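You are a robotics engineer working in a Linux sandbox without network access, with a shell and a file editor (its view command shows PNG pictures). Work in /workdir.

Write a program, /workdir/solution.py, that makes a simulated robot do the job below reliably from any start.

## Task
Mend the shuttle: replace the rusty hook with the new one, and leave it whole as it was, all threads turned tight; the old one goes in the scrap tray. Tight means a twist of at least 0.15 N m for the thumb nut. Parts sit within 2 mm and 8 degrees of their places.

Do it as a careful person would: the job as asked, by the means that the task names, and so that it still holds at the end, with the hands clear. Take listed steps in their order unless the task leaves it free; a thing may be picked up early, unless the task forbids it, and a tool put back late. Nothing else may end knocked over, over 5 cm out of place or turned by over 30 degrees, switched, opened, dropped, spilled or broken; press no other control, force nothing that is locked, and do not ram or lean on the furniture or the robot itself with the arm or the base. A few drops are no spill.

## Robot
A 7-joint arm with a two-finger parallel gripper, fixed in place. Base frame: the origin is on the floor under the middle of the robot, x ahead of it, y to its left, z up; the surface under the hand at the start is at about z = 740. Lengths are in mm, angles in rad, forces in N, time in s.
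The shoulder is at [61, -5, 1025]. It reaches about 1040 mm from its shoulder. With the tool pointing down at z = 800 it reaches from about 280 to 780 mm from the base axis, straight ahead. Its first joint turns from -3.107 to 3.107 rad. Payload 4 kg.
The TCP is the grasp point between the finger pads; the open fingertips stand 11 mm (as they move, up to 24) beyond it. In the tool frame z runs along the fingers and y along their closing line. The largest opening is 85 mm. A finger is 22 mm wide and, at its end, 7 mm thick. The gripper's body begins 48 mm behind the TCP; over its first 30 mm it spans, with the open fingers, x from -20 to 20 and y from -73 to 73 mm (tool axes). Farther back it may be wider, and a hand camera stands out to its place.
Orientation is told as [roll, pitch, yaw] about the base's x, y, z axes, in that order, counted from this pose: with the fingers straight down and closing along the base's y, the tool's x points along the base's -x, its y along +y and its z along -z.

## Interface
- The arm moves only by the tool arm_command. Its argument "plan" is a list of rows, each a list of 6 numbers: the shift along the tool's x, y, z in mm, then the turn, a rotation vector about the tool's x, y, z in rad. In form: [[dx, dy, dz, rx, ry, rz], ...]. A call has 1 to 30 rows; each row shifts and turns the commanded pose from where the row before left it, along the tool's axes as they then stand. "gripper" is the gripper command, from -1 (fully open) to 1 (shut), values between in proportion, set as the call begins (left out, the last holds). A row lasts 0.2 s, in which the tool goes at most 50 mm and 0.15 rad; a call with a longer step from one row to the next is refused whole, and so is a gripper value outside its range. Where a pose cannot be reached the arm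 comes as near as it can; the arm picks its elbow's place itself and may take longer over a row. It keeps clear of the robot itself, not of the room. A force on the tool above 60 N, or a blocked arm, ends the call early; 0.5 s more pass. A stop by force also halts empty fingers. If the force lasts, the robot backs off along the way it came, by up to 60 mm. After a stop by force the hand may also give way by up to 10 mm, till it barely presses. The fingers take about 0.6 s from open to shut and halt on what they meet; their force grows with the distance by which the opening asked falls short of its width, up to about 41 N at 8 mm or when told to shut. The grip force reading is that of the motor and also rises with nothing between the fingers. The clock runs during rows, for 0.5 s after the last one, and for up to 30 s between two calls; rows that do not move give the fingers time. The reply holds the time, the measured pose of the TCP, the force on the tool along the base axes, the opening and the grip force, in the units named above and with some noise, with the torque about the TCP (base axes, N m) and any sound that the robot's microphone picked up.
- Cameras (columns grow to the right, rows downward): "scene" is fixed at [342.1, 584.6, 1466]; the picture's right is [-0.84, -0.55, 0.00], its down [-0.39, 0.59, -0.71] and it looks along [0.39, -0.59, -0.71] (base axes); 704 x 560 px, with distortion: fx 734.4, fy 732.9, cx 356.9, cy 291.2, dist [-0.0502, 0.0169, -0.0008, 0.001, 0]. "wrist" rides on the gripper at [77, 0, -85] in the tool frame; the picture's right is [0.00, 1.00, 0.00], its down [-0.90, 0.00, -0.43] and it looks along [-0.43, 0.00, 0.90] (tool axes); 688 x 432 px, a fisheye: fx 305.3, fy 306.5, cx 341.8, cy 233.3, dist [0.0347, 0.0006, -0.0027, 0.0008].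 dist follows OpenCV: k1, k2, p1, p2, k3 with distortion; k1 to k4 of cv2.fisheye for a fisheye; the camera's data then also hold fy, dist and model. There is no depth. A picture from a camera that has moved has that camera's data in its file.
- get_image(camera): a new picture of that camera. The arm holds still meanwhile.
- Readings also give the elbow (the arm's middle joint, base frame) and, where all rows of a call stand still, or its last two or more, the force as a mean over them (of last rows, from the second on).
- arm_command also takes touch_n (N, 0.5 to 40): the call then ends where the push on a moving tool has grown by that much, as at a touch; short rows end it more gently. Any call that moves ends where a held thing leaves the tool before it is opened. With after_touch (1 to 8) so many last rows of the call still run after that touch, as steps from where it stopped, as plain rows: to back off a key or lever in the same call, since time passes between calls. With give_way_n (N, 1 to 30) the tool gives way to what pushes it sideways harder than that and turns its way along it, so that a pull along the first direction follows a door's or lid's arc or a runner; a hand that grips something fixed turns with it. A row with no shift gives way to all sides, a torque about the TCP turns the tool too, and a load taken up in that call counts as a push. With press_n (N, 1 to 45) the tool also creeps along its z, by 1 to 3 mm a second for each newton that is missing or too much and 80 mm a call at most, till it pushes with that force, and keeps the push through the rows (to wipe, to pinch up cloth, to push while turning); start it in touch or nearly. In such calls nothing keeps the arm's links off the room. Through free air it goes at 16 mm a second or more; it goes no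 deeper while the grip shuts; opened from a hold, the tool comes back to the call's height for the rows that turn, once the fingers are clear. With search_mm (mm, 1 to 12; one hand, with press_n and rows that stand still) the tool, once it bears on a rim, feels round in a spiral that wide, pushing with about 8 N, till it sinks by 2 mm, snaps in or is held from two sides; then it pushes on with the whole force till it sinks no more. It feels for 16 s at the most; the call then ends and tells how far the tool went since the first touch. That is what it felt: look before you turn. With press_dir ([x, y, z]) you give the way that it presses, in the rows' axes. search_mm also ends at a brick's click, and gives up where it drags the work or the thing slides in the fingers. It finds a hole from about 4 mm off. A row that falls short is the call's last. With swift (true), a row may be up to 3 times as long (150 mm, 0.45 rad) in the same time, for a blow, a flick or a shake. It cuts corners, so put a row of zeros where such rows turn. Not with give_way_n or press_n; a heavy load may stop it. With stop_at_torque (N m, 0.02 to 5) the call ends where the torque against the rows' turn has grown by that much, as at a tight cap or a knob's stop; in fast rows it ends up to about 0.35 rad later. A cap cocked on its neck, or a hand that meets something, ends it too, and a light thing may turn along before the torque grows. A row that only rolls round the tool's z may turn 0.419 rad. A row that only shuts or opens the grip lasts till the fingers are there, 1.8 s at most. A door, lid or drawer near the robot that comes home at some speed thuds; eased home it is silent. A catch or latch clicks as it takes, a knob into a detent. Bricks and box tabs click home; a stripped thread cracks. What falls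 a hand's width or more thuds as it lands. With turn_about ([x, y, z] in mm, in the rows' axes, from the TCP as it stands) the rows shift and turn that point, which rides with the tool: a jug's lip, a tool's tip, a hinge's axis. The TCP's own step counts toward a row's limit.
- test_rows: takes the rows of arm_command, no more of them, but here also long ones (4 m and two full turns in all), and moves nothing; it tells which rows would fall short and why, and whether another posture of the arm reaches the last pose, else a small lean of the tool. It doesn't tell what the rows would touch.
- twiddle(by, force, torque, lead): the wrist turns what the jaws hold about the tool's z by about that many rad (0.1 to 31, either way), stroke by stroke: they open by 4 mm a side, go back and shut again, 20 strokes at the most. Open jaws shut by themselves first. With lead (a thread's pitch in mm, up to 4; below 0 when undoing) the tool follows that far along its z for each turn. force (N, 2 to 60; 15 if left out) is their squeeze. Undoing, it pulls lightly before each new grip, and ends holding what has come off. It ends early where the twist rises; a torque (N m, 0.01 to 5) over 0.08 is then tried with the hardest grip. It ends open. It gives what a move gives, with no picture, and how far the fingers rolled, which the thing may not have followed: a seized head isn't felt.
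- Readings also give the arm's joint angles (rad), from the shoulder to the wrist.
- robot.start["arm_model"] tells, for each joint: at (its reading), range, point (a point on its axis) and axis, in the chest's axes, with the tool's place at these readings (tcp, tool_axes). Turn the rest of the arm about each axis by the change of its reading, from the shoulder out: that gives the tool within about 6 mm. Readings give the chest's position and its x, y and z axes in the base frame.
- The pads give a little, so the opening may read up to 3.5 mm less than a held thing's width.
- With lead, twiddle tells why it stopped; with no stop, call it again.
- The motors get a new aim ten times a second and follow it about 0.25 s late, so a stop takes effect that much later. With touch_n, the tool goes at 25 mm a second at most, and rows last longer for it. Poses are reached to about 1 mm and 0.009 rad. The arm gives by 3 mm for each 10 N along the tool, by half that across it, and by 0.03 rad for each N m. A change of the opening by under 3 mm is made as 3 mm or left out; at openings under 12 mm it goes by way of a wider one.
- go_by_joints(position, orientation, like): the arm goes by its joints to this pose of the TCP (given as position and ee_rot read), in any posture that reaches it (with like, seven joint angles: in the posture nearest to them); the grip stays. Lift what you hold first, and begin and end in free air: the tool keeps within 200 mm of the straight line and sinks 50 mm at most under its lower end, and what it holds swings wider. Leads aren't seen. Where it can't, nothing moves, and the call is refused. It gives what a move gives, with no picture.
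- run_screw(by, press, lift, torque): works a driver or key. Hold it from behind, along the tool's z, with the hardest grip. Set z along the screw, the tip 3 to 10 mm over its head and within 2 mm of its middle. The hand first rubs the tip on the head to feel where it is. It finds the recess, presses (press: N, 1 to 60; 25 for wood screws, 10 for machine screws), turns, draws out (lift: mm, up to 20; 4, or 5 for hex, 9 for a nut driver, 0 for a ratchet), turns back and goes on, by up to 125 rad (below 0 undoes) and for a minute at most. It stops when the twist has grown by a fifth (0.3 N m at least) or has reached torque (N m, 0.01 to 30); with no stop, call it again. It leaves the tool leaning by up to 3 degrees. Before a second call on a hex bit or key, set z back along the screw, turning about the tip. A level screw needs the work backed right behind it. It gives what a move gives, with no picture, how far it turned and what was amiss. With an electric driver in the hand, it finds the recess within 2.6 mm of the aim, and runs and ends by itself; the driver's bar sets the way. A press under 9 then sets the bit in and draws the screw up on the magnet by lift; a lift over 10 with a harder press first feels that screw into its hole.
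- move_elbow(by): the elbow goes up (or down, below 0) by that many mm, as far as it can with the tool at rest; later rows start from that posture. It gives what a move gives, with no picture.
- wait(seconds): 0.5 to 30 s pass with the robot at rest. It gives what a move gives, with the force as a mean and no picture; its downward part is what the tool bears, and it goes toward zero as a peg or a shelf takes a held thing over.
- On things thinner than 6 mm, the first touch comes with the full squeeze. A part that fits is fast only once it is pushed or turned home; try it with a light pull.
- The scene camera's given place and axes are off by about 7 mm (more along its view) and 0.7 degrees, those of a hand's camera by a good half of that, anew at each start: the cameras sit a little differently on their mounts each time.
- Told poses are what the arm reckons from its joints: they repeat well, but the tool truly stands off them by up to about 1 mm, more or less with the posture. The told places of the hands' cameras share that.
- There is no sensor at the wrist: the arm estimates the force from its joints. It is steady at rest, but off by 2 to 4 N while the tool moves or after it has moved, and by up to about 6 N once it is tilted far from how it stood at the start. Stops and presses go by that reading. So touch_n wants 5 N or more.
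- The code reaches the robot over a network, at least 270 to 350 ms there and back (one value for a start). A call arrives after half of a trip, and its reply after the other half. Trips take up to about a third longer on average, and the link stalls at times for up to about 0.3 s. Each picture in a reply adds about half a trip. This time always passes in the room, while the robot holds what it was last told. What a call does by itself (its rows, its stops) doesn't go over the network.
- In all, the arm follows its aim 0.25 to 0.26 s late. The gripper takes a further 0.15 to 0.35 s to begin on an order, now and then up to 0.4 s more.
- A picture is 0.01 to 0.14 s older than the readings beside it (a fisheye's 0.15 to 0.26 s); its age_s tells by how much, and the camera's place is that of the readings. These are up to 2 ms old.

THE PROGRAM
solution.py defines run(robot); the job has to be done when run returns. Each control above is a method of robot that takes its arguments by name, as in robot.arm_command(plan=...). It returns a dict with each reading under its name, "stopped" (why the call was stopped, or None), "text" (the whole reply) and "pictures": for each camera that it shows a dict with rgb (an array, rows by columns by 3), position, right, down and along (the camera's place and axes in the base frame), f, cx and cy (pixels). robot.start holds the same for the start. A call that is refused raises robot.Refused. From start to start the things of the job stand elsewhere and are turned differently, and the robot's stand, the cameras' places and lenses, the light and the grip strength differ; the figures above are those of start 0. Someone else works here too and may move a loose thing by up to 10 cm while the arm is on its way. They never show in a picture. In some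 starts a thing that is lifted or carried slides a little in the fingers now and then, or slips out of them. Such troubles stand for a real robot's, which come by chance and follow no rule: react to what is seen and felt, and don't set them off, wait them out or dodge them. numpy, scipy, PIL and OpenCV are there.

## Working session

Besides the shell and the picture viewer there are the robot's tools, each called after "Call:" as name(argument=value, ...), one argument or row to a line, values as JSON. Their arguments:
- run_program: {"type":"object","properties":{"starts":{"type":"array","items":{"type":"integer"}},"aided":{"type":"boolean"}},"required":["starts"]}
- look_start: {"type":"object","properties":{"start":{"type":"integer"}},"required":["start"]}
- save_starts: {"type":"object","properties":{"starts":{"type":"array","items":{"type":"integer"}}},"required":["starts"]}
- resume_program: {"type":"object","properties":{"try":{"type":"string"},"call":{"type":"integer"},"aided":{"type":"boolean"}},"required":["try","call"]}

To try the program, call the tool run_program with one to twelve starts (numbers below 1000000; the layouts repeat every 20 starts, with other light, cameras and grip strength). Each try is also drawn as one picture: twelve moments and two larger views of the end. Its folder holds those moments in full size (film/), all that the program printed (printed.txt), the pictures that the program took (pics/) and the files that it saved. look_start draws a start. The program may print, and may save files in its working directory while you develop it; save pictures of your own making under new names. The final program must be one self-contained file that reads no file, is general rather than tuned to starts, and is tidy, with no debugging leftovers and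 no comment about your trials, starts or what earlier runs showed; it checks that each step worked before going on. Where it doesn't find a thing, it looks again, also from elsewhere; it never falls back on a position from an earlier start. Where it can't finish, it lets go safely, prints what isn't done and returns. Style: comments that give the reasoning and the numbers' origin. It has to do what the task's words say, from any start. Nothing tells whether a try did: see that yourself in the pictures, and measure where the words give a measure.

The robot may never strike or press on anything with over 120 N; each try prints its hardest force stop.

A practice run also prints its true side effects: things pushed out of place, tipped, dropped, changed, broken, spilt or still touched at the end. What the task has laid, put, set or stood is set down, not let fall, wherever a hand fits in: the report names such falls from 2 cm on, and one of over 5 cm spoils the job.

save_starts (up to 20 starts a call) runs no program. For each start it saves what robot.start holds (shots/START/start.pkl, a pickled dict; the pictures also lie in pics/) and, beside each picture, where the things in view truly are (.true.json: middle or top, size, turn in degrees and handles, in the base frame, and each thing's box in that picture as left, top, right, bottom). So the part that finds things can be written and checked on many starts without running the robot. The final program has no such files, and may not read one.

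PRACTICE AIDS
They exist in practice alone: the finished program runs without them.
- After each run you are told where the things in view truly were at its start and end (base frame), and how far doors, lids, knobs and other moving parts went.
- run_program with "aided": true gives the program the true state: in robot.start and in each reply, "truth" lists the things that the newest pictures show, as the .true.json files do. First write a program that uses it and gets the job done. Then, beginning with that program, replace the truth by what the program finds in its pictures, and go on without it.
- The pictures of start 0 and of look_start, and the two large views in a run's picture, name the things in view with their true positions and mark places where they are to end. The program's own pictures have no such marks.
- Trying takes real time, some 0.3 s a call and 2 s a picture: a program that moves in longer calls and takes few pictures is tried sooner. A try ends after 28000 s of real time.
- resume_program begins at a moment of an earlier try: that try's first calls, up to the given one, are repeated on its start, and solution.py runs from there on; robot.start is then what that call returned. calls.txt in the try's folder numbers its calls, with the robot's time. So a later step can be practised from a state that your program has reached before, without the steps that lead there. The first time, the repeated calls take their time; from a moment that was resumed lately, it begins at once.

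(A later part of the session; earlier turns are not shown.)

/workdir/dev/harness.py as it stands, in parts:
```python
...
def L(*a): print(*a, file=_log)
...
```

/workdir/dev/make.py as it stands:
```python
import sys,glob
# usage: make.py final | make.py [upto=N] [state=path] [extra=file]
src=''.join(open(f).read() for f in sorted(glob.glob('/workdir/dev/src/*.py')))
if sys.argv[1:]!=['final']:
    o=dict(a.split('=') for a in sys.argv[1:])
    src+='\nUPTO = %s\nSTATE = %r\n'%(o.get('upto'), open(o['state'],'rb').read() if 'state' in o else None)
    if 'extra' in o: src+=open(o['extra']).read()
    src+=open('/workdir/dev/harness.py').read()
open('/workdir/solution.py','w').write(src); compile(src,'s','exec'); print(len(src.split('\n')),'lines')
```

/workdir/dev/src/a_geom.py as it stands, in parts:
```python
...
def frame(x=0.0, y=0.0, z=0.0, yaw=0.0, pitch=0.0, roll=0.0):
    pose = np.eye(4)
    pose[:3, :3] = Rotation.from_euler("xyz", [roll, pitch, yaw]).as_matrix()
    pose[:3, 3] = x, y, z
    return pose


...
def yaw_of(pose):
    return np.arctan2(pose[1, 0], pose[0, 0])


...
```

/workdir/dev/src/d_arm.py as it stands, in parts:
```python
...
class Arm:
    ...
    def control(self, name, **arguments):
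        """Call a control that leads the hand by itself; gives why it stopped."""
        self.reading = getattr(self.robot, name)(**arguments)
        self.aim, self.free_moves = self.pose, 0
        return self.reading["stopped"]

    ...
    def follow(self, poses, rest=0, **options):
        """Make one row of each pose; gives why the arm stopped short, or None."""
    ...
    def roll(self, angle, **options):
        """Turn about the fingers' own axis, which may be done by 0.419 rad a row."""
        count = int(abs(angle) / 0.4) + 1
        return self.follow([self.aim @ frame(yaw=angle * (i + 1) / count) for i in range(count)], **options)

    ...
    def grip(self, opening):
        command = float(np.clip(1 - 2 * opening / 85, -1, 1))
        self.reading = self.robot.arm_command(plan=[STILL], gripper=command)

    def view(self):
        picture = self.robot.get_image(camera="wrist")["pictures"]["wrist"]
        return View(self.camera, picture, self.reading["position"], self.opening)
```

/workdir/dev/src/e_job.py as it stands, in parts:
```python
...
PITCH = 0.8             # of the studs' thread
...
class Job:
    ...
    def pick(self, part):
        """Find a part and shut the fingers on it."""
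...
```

```bash
cd /workdir; cat runs/014_start0/log.txt | cut -c1-330
```

```text
> persist(put_on, new hook)
 > pick(new hook)
      #220  {'plan': 1, 'gripper': 0.6} t508 (700.00 275.90 808.60 -0.2°) F [0.1, -1.1, 1.6] Mz 0.34 w 16.7 q7 -0.26 
  > find(new hook)
      #221  {'plan': 14} t511 (665.70 -95.00 841.10 -0.2°) F [-0.3, -0.4, 1.9] Mz 0.22 w 16.7 q7 0.39 
      #222 view w=16.7 hand (665.70 -95.00 841.10 -0.2° t0.8)
        truth {'new hook': ([704.0, -95.0, 770.0], -90.0, 0), 'shuttle bobbin': ([650.0, -149.0, 759.0], -90.0, 0), 'race cover': ([570.0, -94.0, 748.0], -90.0, 0), 'bobbin holder': ([711.0, 175.0, 761.0], -89.0, 0), 'thumb nut': ([651.0, 176.0, 760.0], -158.0, 0), 'thumb nut2': ([650.0, -57.0, 760.0], -161.0, 0), 'rusty hook': 
   < passes(new hook, view222, (700.79 -94.70 759.71 0.1°), need=0.40) = True m=0.91 w=-0.14
  < find(new hook) = view222 pose (700.79 -94.70 759.71 0.1°) in race (-7.38 -150.20 6.60 0.2°)
      #223  {'plan': 4} t514 (700.70 -94.70 841.00 0.3°) F [-1.5, 0.0, 1.7] Mz 0.21 w 16.7 q7 0.36 
      #224  {'plan': 6, 'touch_n': 6.0} t516 (700.60 -94.80 814.30 0.3°) F [-1.4, -1.7, 1.9] Mz 0.18 w 16.7 q7 0.36 
  < feel((700.79 -94.70 814.71 0.1°), step=5) = -0.41 
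      #225 view w=16.7 hand (700.60 -94.80 814.30 0.3°)
        truth {}
      #226  {'plan': 8, 'touch_n': 6.0} t519 (701.40 -94.70 793.20 -0.2°) F [0.4, -1.0, 2.2] Mz 0.31 w 16.7 q7 0.36 
  < feel((700.89 -94.74 792.80 -0.1°), step=3) = 0.40 
      #227  {'plan': 1, 'gripper': 1.0} t520 (701.20 -94.70 792.70 -0.2°) F [0.4, -0.4, 1.9] Mz 0.29 w 5.1 q7 0.36 
      #228 view w=5.1 hand (701.20 -94.70 792.70 -0.2°)
        truth {}
  < see_hold(view228, sure=True) = (-0.27 0.07 -31.90 0.4°) was (-0.31 0.00 -31.90 0.1°) m=0.72
 < pick(new hook) = None pose (700.89 -94.74 760.80 -0.1°) in race (-7.29 -150.24 7.68 -0.0°)
 > insert(new hook, rests=0)
      #229  {'plan': 15} t524 (708.90 55.60 821.60 -0.2°) F [-0.6, 0.1, 2.0] Mz 0.34 w 5.1 q7 0.12 
      #230 view w=5.1 hand (708.90 55.60 821.60 -0.2° t0.7)
        truth {'new hook': ([712.0, 55.0, 798.0], -90.0, 0)}
  < see_hold(view230) = (-0.16 0.12 -31.90 0.1°) was (-0.27 0.07 -31.90 0.4°) m=0.71
  < check_race(view230) = True d=(-0.28 0.84 0.00 0.3°) m=0.77
      #231  {'plan': 3} t526 (708.70 55.40 819.70 -0.2°) F [0.1, 0.2, 2.6] Mz 0.33 w 5.1 q7 0.12 
      #232  {'plan': 8, 'touch_n': 6.0} t529 (709.20 55.30 811.10 -0.2°) F [-1.6, -0.2, 7.7] Mz 0.36 w 5.1 q7 0.12 
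  < feel((708.63 55.42 808.02 -0.2°)) = 3.08 
      #233  {'plan': 1, 'gripper': 0.6} t531 (709.10 55.20 811.00 -0.2°) F [-0.2, -0.5, 3.3] Mz 0.33 w 16.7 q7 0.12 
      #234  {'plan': 5} t533 (708.10 55.30 831.50 -0.2°) F [-0.7, -1.3, 1.1] Mz 0.19 w 16.7 q7 0.11 
 < insert(new hook, rests=0) = True 
      #235  {'plan': 5} t534 (673.50 55.50 841.10 -0.2°) F [1.1, -0.4, 0.8] Mz -0.05 w 16.7 q7 0.14 
      #236 view w=16.7 hand (673.50 55.50 841.10 -0.2°)
        truth {'new hook': ([712.0, 55.0, 788.0], -90.0, 0)}
  < passes(new hook, view236, (708.92 55.42 779.12 0.6°), need=0.35) = True m=0.94 w=-0.15
 < sits(new hook) = True pose (708.92 55.42 779.12 0.6°) in race (0.45 -0.06 26.00 0.8°)
SAVED state 7 call 236
< persist(put_on, new hook) = None 
> persist(put_on, bobbin)
 > pick(bobbin)
      #237  {'plan': 1, 'gripper': 0.24} t536 (673.50 55.50 840.90 -0.2°) F [1.2, -0.3, 0.9] Mz -0.04 w 32.9 q7 0.14 
  > find(bobbin)
      #238  {'plan': 9} t539 (615.40 -149.40 841.30 -0.2°) F [0.3, 0.4, 2.1] Mz 0.29 w 32.9 q7 0.51 
      #239 view w=32.9 hand (615.40 -149.40 841.30 -0.2°)
        truth {}
   < passes(bobbin, view239, (650.45 -148.89 753.12 -0.1°), need=0.40) = True m=0.85 w=-0.16
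  < find(bobbin) = view239 pose (650.45 -148.89 753.12 -0.1°) in race (-57.61 -204.49 0.00 0.0°)
      #240  {'plan': 4} t541 (650.40 -148.40 841.00 -0.2°) F [-0.8, -0.3, 0.8] Mz 0.24 w 32.9 q7 0.47 
      #241  {'plan': 9, 'touch_n': 6.0} t544 (650.50 -148.70 798.90 -0.2°) F [-0.8, -0.6, 1.5] Mz 0.27 w 32.9 q7 0.48 
  < feel((650.45 -148.89 798.62 -0.1°), step=5) = 0.28 
      #242 view w=32.9 hand (650.50 -148.70 798.90 -0.2°)
        truth {}
      #243  {'plan': 7, 'touch_n': 6.0} t547 (650.50 -149.10 780.70 -0.2°) F [0.0, -0.5, 3.2] Mz 0.15 w 32.9 q7 0.50 
  < feel((650.39 -148.89 780.62 -0.1°), step=3) = 0.08 
      #244  {'plan': 1, 'gripper': 0.73} t548 (651.10 -148.70 780.70 -0.2°) F [-0.2, 0.3, 2.4] Mz 0.09 w 20.3 q7 0.50 
      #245 view w=20.3 hand (651.10 -148.70 780.70 -0.2°)
        truth {}
  < see_hold(view245, sure=True) = (-0.86 0.06 -27.58 -0.0°) was (-0.66 0.00 -27.58 -0.0°) m=0.95
 < pick(bobbin) = None pose (650.39 -148.89 753.12 -0.1°) in race (-57.67 -204.49 0.00 0.0°)
 > insert(bobbin, rests=0)
      #246  {'plan': 17} t553 (710.50 55.90 827.20 -0.2°) F [-0.7, -0.8, 2.1] Mz 0.18 w 20.3 q7 0.11 
      #247 view w=20.3 hand (710.50 55.90 827.20 -0.2°)
        truth {'shuttle bobbin': ([709.0, 56.0, 805.0], -90.0, 0)}
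  < see_hold(view247) = (-0.83 0.06 -27.58 -0.0°) was (-0.86 0.06 -27.58 -0.0°) m=0.81
  < check_race(view247) = True d=(-0.30 0.75 0.00 0.3°) m=0.78
      #248  {'plan': 3} t555 (710.50 55.80 827.30 -0.2°) F [-0.7, -0.8, 2.2] Mz 0.18 w 20.3 q7 0.11 
      #249  {'plan': 12, 'touch_n': 6.0} t558 (710.10 55.40 812.80 -0.2°) F [-1.2, -1.1, 3.4] Mz 0.22 w 20.3 q7 0.12 stopped in row 12: the force on the tool changed by as much as was asked; the commanded pose now lies on the row's line, as far along as the tool got
  < feel((709.80 55.36 809.70 -0.1°)) = 3.10 
      #250  {'plan': 1, 'gripper': 0.24} t560 (710.20 55.40 812.80 -0.2°) F [-1.0, -1.2, 2.9] Mz 0.22 w 32.5 q7 0.12 
      #251  {'plan': 4} t562 (710.50 55.50 830.40 -0.2°) F [-0.1, 0.1, 0.6] Mz 0.11 w 32.5 q7 0.11 
 < insert(bobbin, rests=0) = True 
      #252  {'plan': 5} t563 (673.30 55.50 841.80 -0.2°) F [0.0, -1.3, 0.8] Mz 0.19 w 32.5 q7 0.13 
      #253 view w=32.5 hand (673.30 55.50 841.80 -0.2°)
        truth {'new hook': ([713.0, 55.0, 788.0], -90.0, 0), 'shuttle bobbin': ([709.0, 55.0, 791.0], -90.0, 0)}
  < passes(bobbin, view253, (709.14 55.49 785.12 -0.1°), need=0.35) = True m=0.63 w=-0.01
 < sits(bobbin) = True pose (709.14 55.49 785.12 -0.1°) in race (0.67 0.01 32.00 0.0°)
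SAVED state 8 call 253
< persist(put_on, bobbin) = None 
> persist(put_on, race cover)
 > pick(race cover)
      #254  {'plan': 1, 'gripper': 0.37} t565 (673.30 55.50 841.50 -0.2°) F [-0.1, -1.3, 0.7] Mz 0.2 w 26.4 q7 0.13 
  > find(race cover)
      #255  {'plan': 8} t568 (535.50 -95.00 840.80 -0.2°) F [0.3, 0.3, 2.5] Mz 0.16 w 26.4 q7 0.50 
      #256 view w=26.4 hand (535.50 -95.00 840.80 -0.2°)
        truth {}
   < passes(race cover, view256, (570.31 -94.58 740.12 0.4°), need=0.40) = True m=0.83 w=-0.17
  < find(race cover) = view256 pose (570.31 -94.58 740.12 0.4°) in race (-137.86 -150.34 -13.00 0.5°)
      #257  {'plan': 4} t570 (594.40 -94.20 840.90 0.8°) F [-0.6, -0.2, 2.1] Mz 0.19 w 26.4 q7 0.45 
      #258  {'plan': 10, 'touch_n': 6.0} t573 (594.30 -94.10 791.60 0.8°) F [-0.2, -0.9, 4.0] Mz 0.29 w 26.4 q7 0.48 
  < feel((593.81 -94.42 791.92 0.4°), step=5) = -0.32 
      #259 view w=26.4 hand (594.30 -94.10 791.60 0.8°)
        truth {}
      #260  {'plan': 8, 'touch_n': 6.0} t576 (594.40 -94.90 771.10 0.3°) F [0.4, -1.2, 2.8] Mz 0.41 w 26.4 q7 0.48 
  < feel((593.44 -94.06 770.92 0.1°), step=3) = 0.18 
      #261  {'plan': 1, 'gripper': 0.87} t577 (594.50 -94.80 771.30 0.3°) F [0.3, -1.6, 3.1] Mz 0.39 w 14.8 q7 0.48 
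      #262 view w=14.8 hand (594.50 -94.80 771.30 0.3°)
        truth {'race cover': ([570.0, -95.0, 748.0], -90.0, 0)}
  < see_hold(view262, sure=True) = (-24.06 -0.07 -31.23 -0.7°) was (-24.49 0.00 -31.23 -0.1°) m=0.89
 < pick(race cover) = None pose (569.94 -94.12 740.12 0.1°) in race (-138.23 -149.88 -13.00 0.3°)
 > insert(race cover, rests=0)
      #263  {'plan': 18} t582 (733.20 55.90 834.10 0.8°) F [-0.4, -0.7, 1.4] Mz 0.08 w 14.8 q7 0.09 
      #264 view w=14.8 hand (733.20 55.90 834.10 0.7°)
        truth {'race cover': ([709.0, 55.0, 810.0], -90.0, 0)}
  < see_hold(view264) = (-23.99 -0.10 -31.23 -0.8°) was (-24.06 -0.07 -31.23 -0.7°) m=0.84
  < check_race(view264) = True d=(-0.14 0.95 0.00 0.1°) m=0.62
      #265  {'plan': 3} t584 (733.30 55.80 833.80 0.8°) F [-0.4, -0.6, 1.5] Mz 0.07 w 14.8 q7 0.09 
      #266  {'plan': 14, 'touch_n': 6.0} t588 (732.90 55.90 816.40 0.7°) F [-0.9, 0.1, 5.2] Mz 0.04 w 14.8 q7 0.09 
  < feel((732.52 55.91 813.30 0.6°)) = 3.10 
      #267  {'plan': 1, 'gripper': 0.37} t590 (732.90 55.90 816.40 0.7°) F [-0.1, 0.1, 2.8] Mz 0.04 w 27.2 q7 0.09 
      #268  {'plan': 5} t592 (732.80 55.70 834.80 0.7°) F [-0.7, -1.0, -0.1] Mz 0.04 w 27.2 q7 0.09 
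 < insert(race cover, rests=0) = True 
      #269  {'plan': 5} t594 (673.80 55.40 842.20 0.2°) F [0.4, -0.9, 1.8] Mz 0.17 w 27.2 q7 0.12 
      #270 view w=27.2 hand (673.80 55.40 842.20 0.1°)
        truth {'race cover': ([709.0, 55.0, 792.0], -90.0, 0)}
  < passes(race cover, view270, (708.89 55.75 785.12 0.1°), need=0.35) = True m=0.81 w=-0.18
 < sits(race cover) = True pose (708.89 55.75 785.12 0.1°) in race (0.42 0.27 32.00 0.2°)
SAVED state 9 call 270
< persist(put_on, race cover) = None 
> persist(put_on, thumb nut)
 > pick(thumb nut)
      #271  {'plan': 1, 'gripper': 0.15} t596 (673.80 55.30 841.90 0.2°) F [0.6, -0.9, 1.8] Mz 0.17 w 35.9 q7 0.12 
  > find(thumb nut)
      #272  {'plan': 6} t598 (615.30 175.20 841.80 0.0°) F [-0.2, -1.0, 0.4] Mz 0.36 w 35.9 q7 -0.06 
      #273 view w=35.9 hand (615.30 175.20 841.80 -0.0°)
        truth {}
   < passes(thumb nut, view273, (651.63 175.91 753.12 -0.1°), need=0.40) = True m=0.95 w=0.53
  < find(thumb nut) = view273 pose (651.63 175.91 753.12 -0.1°) in race (-57.09 120.31 0.00 0.0°)
      #274  {'plan': 4} t600 (651.70 175.90 841.50 0.0°) F [-2.8, -1.0, 2.4] Mz 0.1 w 35.9 q7 -0.07 
      #275  {'plan': 9, 'touch_n': 6.0} t602 (652.00 175.60 799.70 0.0°) F [-0.7, -0.8, 3.8] Mz 0.28 w 35.9 q7 -0.06 
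  < feel((651.63 175.91 800.12 -0.1°), step=5) = -0.42 
      #276 view w=35.9 hand (652.00 175.60 799.70 -0.0°)
        truth {}
      #277  {'plan': 7, 'touch_n': 6.0} t605 (651.50 175.50 780.00 0.0°) F [-0.4, -0.3, 2.9] Mz 0.2 w 35.9 q7 -0.06 
  < feel((651.58 175.89 780.12 -0.1°), step=3) = -0.12 
      #278  {'plan': 1, 'gripper': 0.65} t607 (651.70 175.60 780.10 0.0°) F [-0.2, -0.2, 3.0] Mz 0.2 w 23.9 q7 -0.06 
      #279 view w=23.9 hand (651.70 175.60 780.10 -0.0°)
        truth {'thumb nut': ([651.0, 175.0, 760.0], -158.0, 1)}
  < see_hold(view279, sure=True) = (-0.31 0.07 -26.98 0.0°) was (-0.07 0.00 -26.98 0.0°) m=0.73
 < pick(thumb nut) = None pose (651.58 175.89 753.12 -0.1°) in race (-57.13 120.30 0.00 0.0°)
 > insert(thumb nut, rests=5.00)
      #280  {'plan': 11} t611 (709.40 105.50 829.50 0.0°) F [-1.1, -0.1, 2.4] Mz 0.09 w 23.9 q7 0.01 
      #281 view w=23.9 hand (709.40 105.50 829.50 -0.0°)
        truth {'thumb nut': ([709.0, 105.0, 810.0], -158.0, 1)}
  < see_hold(view281) = (-0.47 0.16 -26.98 0.0°) was (-0.31 0.07 -26.98 0.0°) m=0.75
  < check_race(view281) = True d=(-0.31 0.35 0.00 0.2°) m=0.55
      #282  {'plan': 3} t612 (709.10 105.50 828.40 0.0°) F [-1.4, 0.0, 2.6] Mz 0.05 w 23.9 q7 0.01 
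      #283  {'plan': 7, 'touch_n': 6.0} t615 (709.40 105.50 824.60 0.0°) F [-0.8, -1.1, 3.5] Mz 0.14 w 23.9 q7 0.01 stopped in row 7: the force on the tool changed by as much as was asked; the commanded pose now lies on the row's line, as far along as the tool got
  < feel((709.09 105.32 819.10 -0.1°)) = 5.50 
      #284  {'plan': 2, 'press_n': 8, 'search_mm': 4} t621 (708.60 105.50 821.40 -0.2°) F [-1.4, -0.3, 3.9] Mz 0.14 w 23.6 q7 0.00 the tool went since the first touch: [-0.6, 0.0, -3.3] | stopped in row 2: it sank and bears again, or is held from two sides; the commanded pose is now the measured one
      #285  {'plan': 1, 'gripper': 0.15} t623 (708.60 105.50 821.40 -0.2°) F [-1.0, -0.3, 3.2] Mz 0.15 w 36.5 q7 0.00 
      #286  {'plan': 5} t625 (708.90 106.00 841.40 -0.2°) F [0.8, -0.6, 0.3] Mz 0.11 w 36.5 q7 -0.01 
 < insert(thumb nut, rests=5.00) = True 
 > screw_down(thumb nut)
      #287  {'plan': 7, 'touch_n': 6.0} t627 (708.80 105.50 821.80 -0.2°) F [-0.4, -1.3, 3.2] Mz 0.37 w 36.5 q7 0.01 
  < feel((708.57 105.48 822.12 -0.1°), step=3) = -0.32 
  > spin(thumb nut, -33.27)
      #288  {'plan': 1, 'gripper': 0.2} t628 (708.50 105.20 821.70 -0.2°) F [0.0, -1.7, 3.1] Mz 0.35 w 33.6 q7 0.01 
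      #289  {'plan': 7} t632 (708.80 104.30 821.40 154.4°) F [-0.3, -1.0, 1.2] Mz 0.2 w 33.6 q7 2.15 
      #290  {'plan': 1, 'gripper': 0.65} t633 (709.00 105.30 821.50 154.3°) F [0.6, 0.0, 0.9] Mz 0.22 w 23.6 q7 2.15 
      #291  {'plan': 14, 'stop_at_torque': 0.3} t639 (708.80 105.60 820.70 -155.3°) F [-2.8, 1.8, 2.8] Mz 0.16 w 23.6 q7 -2.46 
      #292  {'plan': 1, 'gripper': 0.2} t640 (709.20 105.50 822.20 -155.1°) F [-0.2, -0.5, 1.5] Mz 0.21 w 33.6 q7 -2.46 
      #293  {'plan': 14} t646 (709.00 104.50 822.50 154.7°) F [0.0, -0.9, 1.6] Mz -0.06 w 33.6 q7 2.19 
      #294  {'plan': 1, 'gripper': 0.65} t647 (709.10 105.30 821.90 154.5°) F [0.8, 0.6, 1.8] Mz -0.03 w 23.6 q7 2.19 
      #295  {'plan': 14, 'stop_at_torque': 0.3} t649 (708.60 104.90 821.50 101.8°) F [-0.8, -1.8, 1.5] Mz 0.18 w 23.6 q7 1.55 stopped in row 3: the torque grew by the amount asked; the commanded pose is now the measured one
      #296  {'plan': 1, 'gripper': 0.2} t650 (708.70 104.90 821.60 101.9°) F [-0.2, -1.9, 1.2] Mz 0.19 w 33.6 q7 1.55 
      #297  {'plan': 5} t653 (708.80 105.30 821.70 -0.0°) F [0.2, -1.4, 2.2] Mz 0.15 w 33.6 q7 0.27 
  < spin(thumb nut, -33.27) = None 
      #298 twiddle {'by': 12, 'force': 15, 'lead': 0.8, 'torque': 0.3} t701 (708.70 106.00 818.70 -147.2°) F [-0.9, -0.5, 2.1] Mz 0.18 w 36.5 q7 -2.44 fingers rolled: 12.008 | strokes: 5
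      #299 twiddle {'by': 12, 'force': 15, 'lead': 0.8, 'torque': 0.3} t759 (708.50 105.80 816.50 -115.2° t0.9) F [1.1, -0.4, 1.2] Mz 0.27 w 35.5 q7 -1.97 fingers rolled: 12.008 | strokes: 5
      #300 twiddle {'by': 12, 'force': 15, 'lead': 0.8, 'torque': 0.3} t810 (708.30 105.70 815.30 13.5° t1.3) F [-1.1, 0.2, 1.4] Mz 0.21 w 35.1 q7 0.05 fingers rolled: 7.819 | strokes: 5 | stopped: the twist at the wrist rose to the torque asked for
      #301  {'plan': 5} t812 (708.40 105.70 837.20 13.5° t1.3) F [-0.2, -1.0, 0.8] Mz 0.28 w 35.1 q7 0.05 
      #302  {'plan': 5} t813 (708.30 105.30 838.30 -0.3°) F [-0.1, -1.7, 2.4] Mz 0.2 w 35.1 q7 -0.17 
      #303  {'plan': 1, 'gripper': 1.0} t815 (708.30 105.30 838.20 -0.3°) F [0.0, -1.5, 2.6] Mz 0.2 w 0.0 q7 -0.17 
      #304  {'plan': 14, 'touch_n': 6.0} t818 (708.20 105.50 828.30 -0.3°) F [-0.9, -0.3, 3.2] Mz 0.18 w 0.0 q7 -0.16 stopped in row 12: the force on the tool changed by as much as was asked; the commanded pose now lies on the row's line, as far along as the tool got
   < feel((708.57 105.48 818.30 -0.1°)) = 10.00 
      #305  {'plan': 3} t820 (708.50 105.50 843.20 -0.3°) F [0.4, -0.6, 0.6] Mz 0.17 w 0.0 q7 -0.16 
  < feel_top(thumb nut, doubt=10) = 0.00 
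 < screw_down(thumb nut) = True 
SAVED state 10 call 305
< persist(put_on, thumb nut) = None 
> persist(put_on, thumb nut)
 > pick(thumb nut)
      #306  {'plan': 1, 'gripper': 0.15} t821 (708.50 105.50 843.10 -0.3°) F [0.4, -0.6, 0.8] Mz 0.17 w 35.9 q7 -0.16 
  > find(thumb nut)
      #307  {'plan': 8} t824 (615.70 -56.50 842.20 -0.2°) F [-0.1, -0.1, 2.4] Mz 0.1 w 35.9 q7 0.09 
      #308 view w=35.9 hand (615.70 -56.50 842.20 -0.2° t0.7)
        truth {'shuttle bobbin': ([709.0, 55.0, 791.0], -91.0, 0), 'race cover': ([709.0, 56.0, 792.0], -90.0, 0), 'thumb nut': ([708.0, 105.0, 797.0], 164.0, 0)}
   < passes(thumb nut, view308, (650.86 -56.82 753.12 -0.1°), need=0.40) = True m=0.97 w=0.47
  < find(thumb nut) = view308 pose (650.86 -56.82 753.12 -0.1°) in race (-57.39 -112.42 0.00 0.0°)
      #309  {'plan': 4} t826 (650.90 -56.90 840.70 -0.2°) F [-0.2, -0.1, 1.7] Mz 0.25 w 35.9 q7 0.09 
      #310  {'plan': 9, 'touch_n': 6.0} t829 (650.30 -56.60 800.20 -0.2°) F [-0.6, -0.3, 2.5] Mz 0.33 w 35.9 q7 0.09 
  < feel((650.86 -56.82 800.12 -0.1°), step=5) = 0.08 
      #311 view w=35.9 hand (650.30 -56.60 800.20 -0.2° t0.7)
        truth {}
      #312  {'plan': 7, 'touch_n': 6.0} t831 (651.10 -56.90 779.60 -0.2°) F [-0.8, 0.2, 3.1] Mz 0.31 w 35.9 q7 0.09 
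  < feel((650.85 -56.79 780.12 -0.1°), step=3) = -0.52 
      #313  {'plan': 1, 'gripper': 0.65} t833 (651.10 -56.80 780.80 -0.2°) F [-0.5, 0.2, 2.6] Mz 0.28 w 23.9 q7 0.09 
      #314 view w=23.9 hand (651.10 -56.80 780.80 -0.2° t0.9)
        truth {'thumb nut2': ([650.0, -57.0, 760.0], -161.0, 1)}
  < see_hold(view314, sure=True) = (-0.59 0.15 -27.68 -0.0°) was (-0.33 0.00 -27.68 -0.0°) m=0.70
 < pick(thumb nut) = None pose (650.85 -56.79 753.12 -0.1°) in race (-57.40 -112.39 0.00 0.0°)
 > insert(thumb nut, rests=5.00)
      #315  {'plan': 11} t837 (708.80 5.60 831.20 -0.2°) F [0.1, -1.2, 2.8] Mz 0.42 w 23.9 q7 -0.01 
      #316 view w=23.9 hand (708.80 5.60 831.20 -0.2°)
        truth {'thumb nut2': ([708.0, 5.0, 811.0], -161.0, 1)}
  < see_hold(view316) = (-0.66 0.26 -27.68 -0.0°) was (-0.59 0.15 -27.68 -0.0°) m=0.72
  < check_race(view316) = True d=(-0.21 -0.51 0.00 0.1°) m=0.58
      #317  {'plan': 3} t839 (709.30 4.70 830.20 -0.2°) F [-0.5, 0.2, 2.3] Mz 0.33 w 23.9 q7 -0.01 
      #318  {'plan': 7, 'touch_n': 6.0} t841 (708.80 5.60 822.40 -0.2°) F [-3.1, 1.1, 6.9] Mz 0.48 w 23.9 q7 -0.01 
  < feel((708.95 5.16 819.80 -0.1°)) = 2.60 
      #319  {'plan': 1, 'gripper': 0.15} t843 (708.80 5.60 822.40 -0.2°) F [-0.4, 0.1, 3.7] Mz 0.5 w 35.5 q7 -0.01 
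      #320  {'plan': 5} t845 (709.00 4.90 840.10 -0.2°) F [-0.6, -0.4, 0.7] Mz 0.27 w 35.5 q7 -0.01 
 < insert(thumb nut, rests=5.00) = True 
 > screw_down(thumb nut)
      #321  {'plan': 6, 'touch_n': 6.0} t847 (708.50 6.10 821.90 -0.2°) F [0.7, -0.4, 2.7] Mz 0.2 w 35.5 q7 -0.01 
  < feel((708.37 5.48 822.12 -0.1°), step=3) = -0.22 
  > spin(thumb nut, -33.27)
      #322  {'plan': 1, 'gripper': 0.2} t848 (708.40 5.90 822.20 -0.2°) F [0.8, -0.6, 2.6] Mz 0.2 w 35.5 q7 -0.01 
      #323  {'plan': 7} t851 (708.40 5.60 821.90 155.4°) F [0.0, -1.2, 1.0] Mz 0.03 w 35.5 q7 2.33 
      #324  {'plan': 1, 'gripper': 0.65} t854 (708.40 5.90 822.80 155.2°) F [-0.6, -1.3, 3.4] Mz 0.09 w 23.6 q7 2.33 
      #325  {'plan': 14, 'stop_at_torque': 0.3} t863 (708.00 5.30 822.00 -154.1°) F [-1.1, -1.8, 2.1] Mz 0.44 w 23.6 q7 -2.27 stopped in row 14: the torque grew by the amount asked; the commanded pose is now the measured one
      #326  {'plan': 1, 'gripper': 0.2} t864 (708.10 5.40 822.10 -154.1°) F [-0.6, -1.2, 2.1] Mz 0.44 w 33.6 q7 -2.27 
      #327  {'plan': 7} t867 (708.10 4.60 822.60 0.2°) F [-0.4, -0.2, 2.0] Mz 0.01 w 33.6 q7 -0.41 
  < spin(thumb nut, -33.27) = None 
      #328 twiddle {'by': 12, 'force': 15, 'lead': 0.8, 'torque': 0.3} t916 (708.30 5.50 820.40 -147.7°) F [0.1, -0.6, 3.0] Mz 0.19 w 35.5 q7 -2.42 fingers rolled: 12.008 | strokes: 5
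      #329 twiddle {'by': 12, 'force': 15, 'lead': 0.8, 'torque': 0.3} t973 (708.20 5.10 819.60 -114.8° t1.4) F [-0.5, -0.2, 2.6] Mz 0.04 w 35.5 q7 -1.84 fingers rolled: 12.008 | strokes: 5
      #330 twiddle {'by': 12, 'force': 15, 'lead': 0.8, 'torque': 0.3} t1034 (708.70 5.40 819.10 26.6° t1.1) F [-0.4, -0.6, 2.4] Mz 0.15 w 35.5 q7 0.38 fingers rolled: 8.901 | strokes: 6 | stopped: the twist at the wrist rose to the torque asked for
      #331  {'plan': 5} t1036 (708.60 5.70 840.90 26.6° t1.1) F [-0.1, -0.4, 1.6] Mz 0.17 w 35.5 q7 0.39 
      #332  {'plan': 6} t1038 (709.00 5.30 838.90 -0.3°) F [-0.8, -0.9, 2.4] Mz 0.2 w 35.5 q7 -0.03 
      #333  {'plan': 1, 'gripper': 1.0} t1040 (709.00 5.30 838.90 -0.2°) F [-0.7, -0.8, 2.5] Mz 0.19 w 0.0 q7 -0.03 
      #334  {'plan': 14, 'touch_n': 6.0} t1043 (708.00 5.40 828.40 -0.2°) F [-0.5, -0.6, 3.9] Mz 0.2 w 0.0 q7 -0.03 stopped in row 11: the force on the tool changed by as much as was asked; the commanded pose now lies on the row's line, as far along as the tool got
   < feel((708.37 5.48 818.30 -0.1°)) = 10.10 
      #335  {'plan': 3} t1044 (708.20 5.20 843.40 -0.2°) F [-1.1, -0.8, 1.1] Mz 0.28 w 0.0 q7 -0.03 
  < feel_top(thumb nut, doubt=10) = 0.10 
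 < screw_down(thumb nut) = True 
SAVED state 11 call 335
< persist(put_on, thumb nut) = None 
> persist(put_on, bobbin holder)
 > pick(bobbin holder)
      #336  {'plan': 1, 'gripper': 0.14} t1046 (708.10 5.10 843.20 -0.2°) F [-1.2, -0.8, 0.9] Mz 0.28 w 36.9 q7 -0.03 
  > find(bobbin holder)
      #337  {'plan': 7} t1048 (668.50 175.60 841.30 -0.2°) F [-0.4, -0.9, 3.3] Mz 0.13 w 36.9 q7 -0.30 
      #338 view w=36.9 hand (668.50 175.60 841.30 -0.3°)
        truth {'shuttle bobbin': ([709.0, 55.0, 791.0], -90.0, 0), 'race cover': ([709.0, 55.0, 792.0], -90.0, 0), 'thumb nut2': ([708.0, 5.0, 797.0], 165.0, 0)}
   < passes(bobbin holder, view338, (704.81 175.50 753.12 1.4°), need=0.40) = True m=0.71 w=-0.07
  < find(bobbin holder) = view338 pose (704.81 175.50 753.12 1.4°) in race (-3.90 120.01 0.00 1.5°)
      #339  {'plan': 4} t1050 (704.60 175.70 840.70 1.4°) F [-1.3, -2.1, 2.0] Mz 0.28 w 36.9 q7 -0.25 
      #340  {'plan': 7, 'touch_n': 6.0} t1052 (705.00 175.90 806.20 1.4°) F [-0.6, -0.5, 3.2] Mz 0.11 w 36.9 q7 -0.26 
  < feel((704.81 175.50 806.62 1.4°), step=5) = -0.42 
      #341 view w=36.9 hand (705.00 175.90 806.20 1.3°)
        truth {}
      #342  {'plan': 8, 'touch_n': 6.0} t1056 (704.50 175.90 784.30 1.4°) F [0.0, -1.0, 3.2] Mz 0.14 w 36.9 q7 -0.26 
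  < feel((704.40 175.52 784.62 1.6°), step=3) = -0.32 
      #343  {'plan': 1, 'gripper': 0.64} t1057 (704.40 175.90 783.90 1.9°) F [-0.1, -1.4, 3.5] Mz 0.18 w 24.3 q7 -0.25 
      #344 view w=24.3 hand (704.40 175.90 783.90 1.8°)
        truth {'bobbin holder': ([711.0, 176.0, 761.0], -89.0, 0)}
  < see_hold(view344, sure=True) = (0.26 0.17 -30.78 0.3°) was (-0.01 0.00 -30.78 -0.3°) m=0.70
 < pick(bobbin holder) = None pose (704.40 175.52 753.12 1.6°) in race (-4.31 120.03 0.00 1.7°)
 > insert(bobbin holder, rests=0)
      #345  {'plan': 13} t1061 (709.00 55.50 832.70 -0.3°) F [-0.3, -1.3, 2.2] Mz 0.24 w 24.3 q7 -0.10 
      #346 view w=24.3 hand (709.00 55.50 832.70 -0.3°)
        truth {'bobbin holder': ([716.0, 55.0, 810.0], -91.0, 0)}
  < see_hold(view346) = (0.13 0.23 -30.78 0.3°) was (0.26 0.17 -30.78 0.3°) m=0.70
  < check_race(view346) = True d=(-0.13 0.65 0.00 0.2°) m=0.64
      #347  {'plan': 3} t1063 (709.00 55.40 831.50 -0.3°) F [0.1, -0.8, 2.2] Mz 0.23 w 24.3 q7 -0.10 
      #348  {'plan': 13, 'touch_n': 6.0} t1067 (708.60 55.10 815.80 -0.3°) F [-0.2, -0.9, 3.7] Mz 0.34 w 24.3 q7 -0.10 stopped in row 13: the force on the tool changed by as much as was asked; the commanded pose now lies on the row's line, as far along as the tool got
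  < feel((708.78 55.25 812.90 -0.4°)) = 2.90 
      #349  {'plan': 1, 'gripper': 0.14} t1068 (708.60 55.10 815.80 -0.3°) F [0.0, -0.8, 3.1] Mz 0.34 w 36.5 q7 -0.10 
      #350  {'plan': 5} t1070 (708.60 55.60 837.70 -0.3°) F [0.1, -0.9, 1.0] Mz 0.27 w 36.5 q7 -0.10 
 < insert(bobbin holder, rests=0) = True 
      #351  {'plan': 5} t1072 (673.60 55.30 840.70 -0.3°) F [1.1, -0.3, 2.7] Mz 0.25 w 36.5 q7 -0.11 
      #352 view w=36.5 hand (673.60 55.30 840.70 -0.4°)
        truth {'bobbin holder': ([715.0, 55.0, 793.0], -91.0, 0)}
  < passes(bobbin holder, view352, (708.98 55.53 785.12 -0.4°), need=0.35) = True m=0.74 w=-0.02
 < sits(bobbin holder) = True pose (708.98 55.53 785.12 -0.4°) in race (0.51 0.04 32.00 -0.3°)
SAVED state 12 call 352
< persist(put_on, bobbin holder) = None 
      #353  {'plan': 8} t1074 (613.30 56.00 980.80 -0.3°) F [-0.9, -1.6, 1.7] Mz 0.36 w 36.5 q7 -0.12 
```

View /workdir/runs/014_start0/film.png

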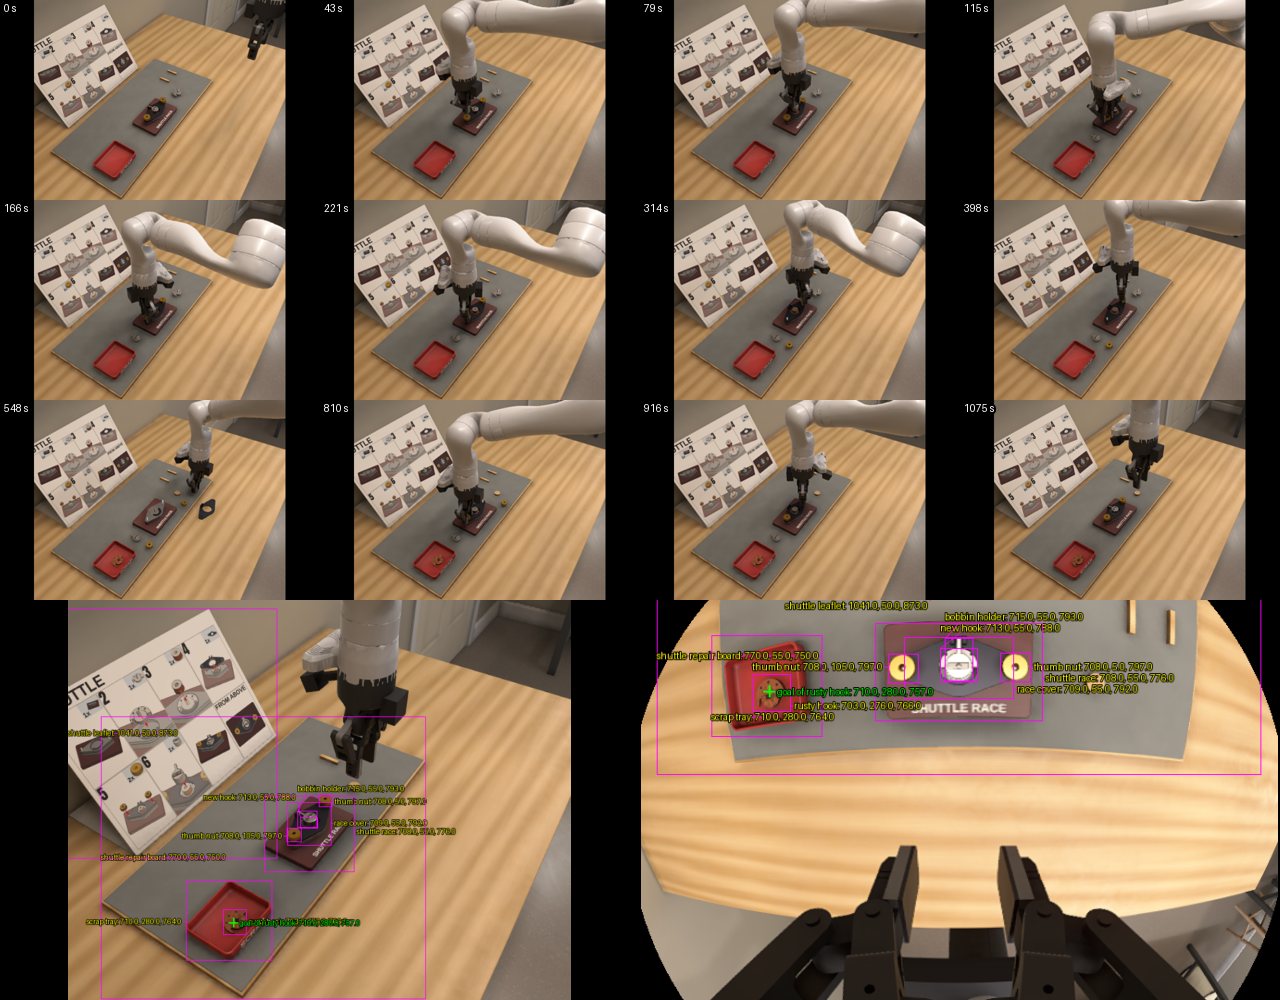

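```bash
cd /workdir; nproc; cat > dev/x1.py <<'EOF'

def _exp(job):
    arm = job.arm; rob = arm.robot
    def yaws(tag):
        arm.view(); L('EXP', tag, [(x['centre'], x['yaw']) for x in rob.truth if x['name'] == 'thumb nut'])
    def curve(way, n, step):
        arm.grip(nut.width - 9)
        for i in range(n):
            arm.follow([arm.aim @ frame(yaw=way * step)], rest=3)
            L('EXP curve', way, i, 'hand yaw %.2f' % np.degrees(yaw_of(arm.pose)), 'Mz', arm.reading['torque'][2], 'aim %.2f' % np.degrees(yaw_of(arm.aim)))
            if i % 2: yaws('c')
        arm.grip(nut.width + 10); yaws('open')
    nut = job.nuts[0]
    job.pick(nut); job.held = None
    yaws('initial')
    curve(+1, 8, 0.03)
    arm.grip(nut.width - 9); arm.roll(1.5); arm.grip(nut.width + 10); arm.roll(-1.5); yaws('loose')
    for tq in (0.15, 0.3, 0.3, 0.45, 0.6, 0.9, 1.5):
        arm.control("twiddle", by=3, force=15, lead=PITCH, torque=tq); yaws('tq %.2f' % tq)
        L(arm.reading['text'][-300:])
    curve(+1, 8, 0.03)
    return True
Job.steps = lambda job: [('exp', lambda part: _exp(job), job.nuts[0])]
EOF
python3 dev/make.py extra=dev/x1.py
```

```text
2
1105 lines
```

Call:
run_program(
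  starts=[1],
  aided=true,
)

```text
start 1: the program ran to its end; ended at 294 s after 80 calls; force stops 0; side effects: none; picture: runs/015_start1/film.png
truly, at the start (base frame, mm): new hook middle [604.0, -195.0, 770.0], turned -90.0 degrees; race cover middle [608.0, -45.0, 792.0], turned -90.0 degrees; bobbin holder middle [615.0, -45.0, 793.0], turned -90.0 degrees; thumb nut middle [608.0, 5.0, 797.0], turned -90.0 degrees; thumb nut middle [608.0, -95.0, 797.0], turned -90.0 degrees; rusty hook middle [612.0, -45.0, 788.0], turned -90.0 degrees; scrap top [610.0, 180.0, 757.0], turned -90.0 degrees; shuttle race middle [608.0, -45.0, 776.0], turned -90.0 degrees; shuttle repair board middle [670.0, -45.0, 750.0], turned -90.0 degrees; scrap tray middle [610.0, 180.0, 764.0], turned -90.0 degrees
truly, at the end (base frame, mm): new hook middle [604.0, -195.0, 770.0], turned -90.0 degrees; race cover middle [608.0, -45.0, 792.0], turned -90.0 degrees; bobbin holder middle [615.0, -45.0, 793.0], turned -90.0 degrees; thumb nut middle [608.0, 5.0, 797.0], turned -132.0 degrees; thumb nut middle [608.0, -95.0, 797.0], turned -90.0 degrees; rusty hook middle [612.0, -45.0, 788.0], turned -90.0 degrees; scrap top [610.0, 180.0, 757.0], turned -90.0 degrees; shuttle race middle [608.0, -45.0, 776.0], turned -90.0 degrees; shuttle repair board middle [670.0, -45.0, 750.0], turned -90.0 degrees; scrap tray middle [610.0, 180.0, 764.0], turned -90.0 degrees; shuttle leaflet middle [936.0, -64.0, 873.0], turned -89.0 degrees
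The shuttle is mended.
```

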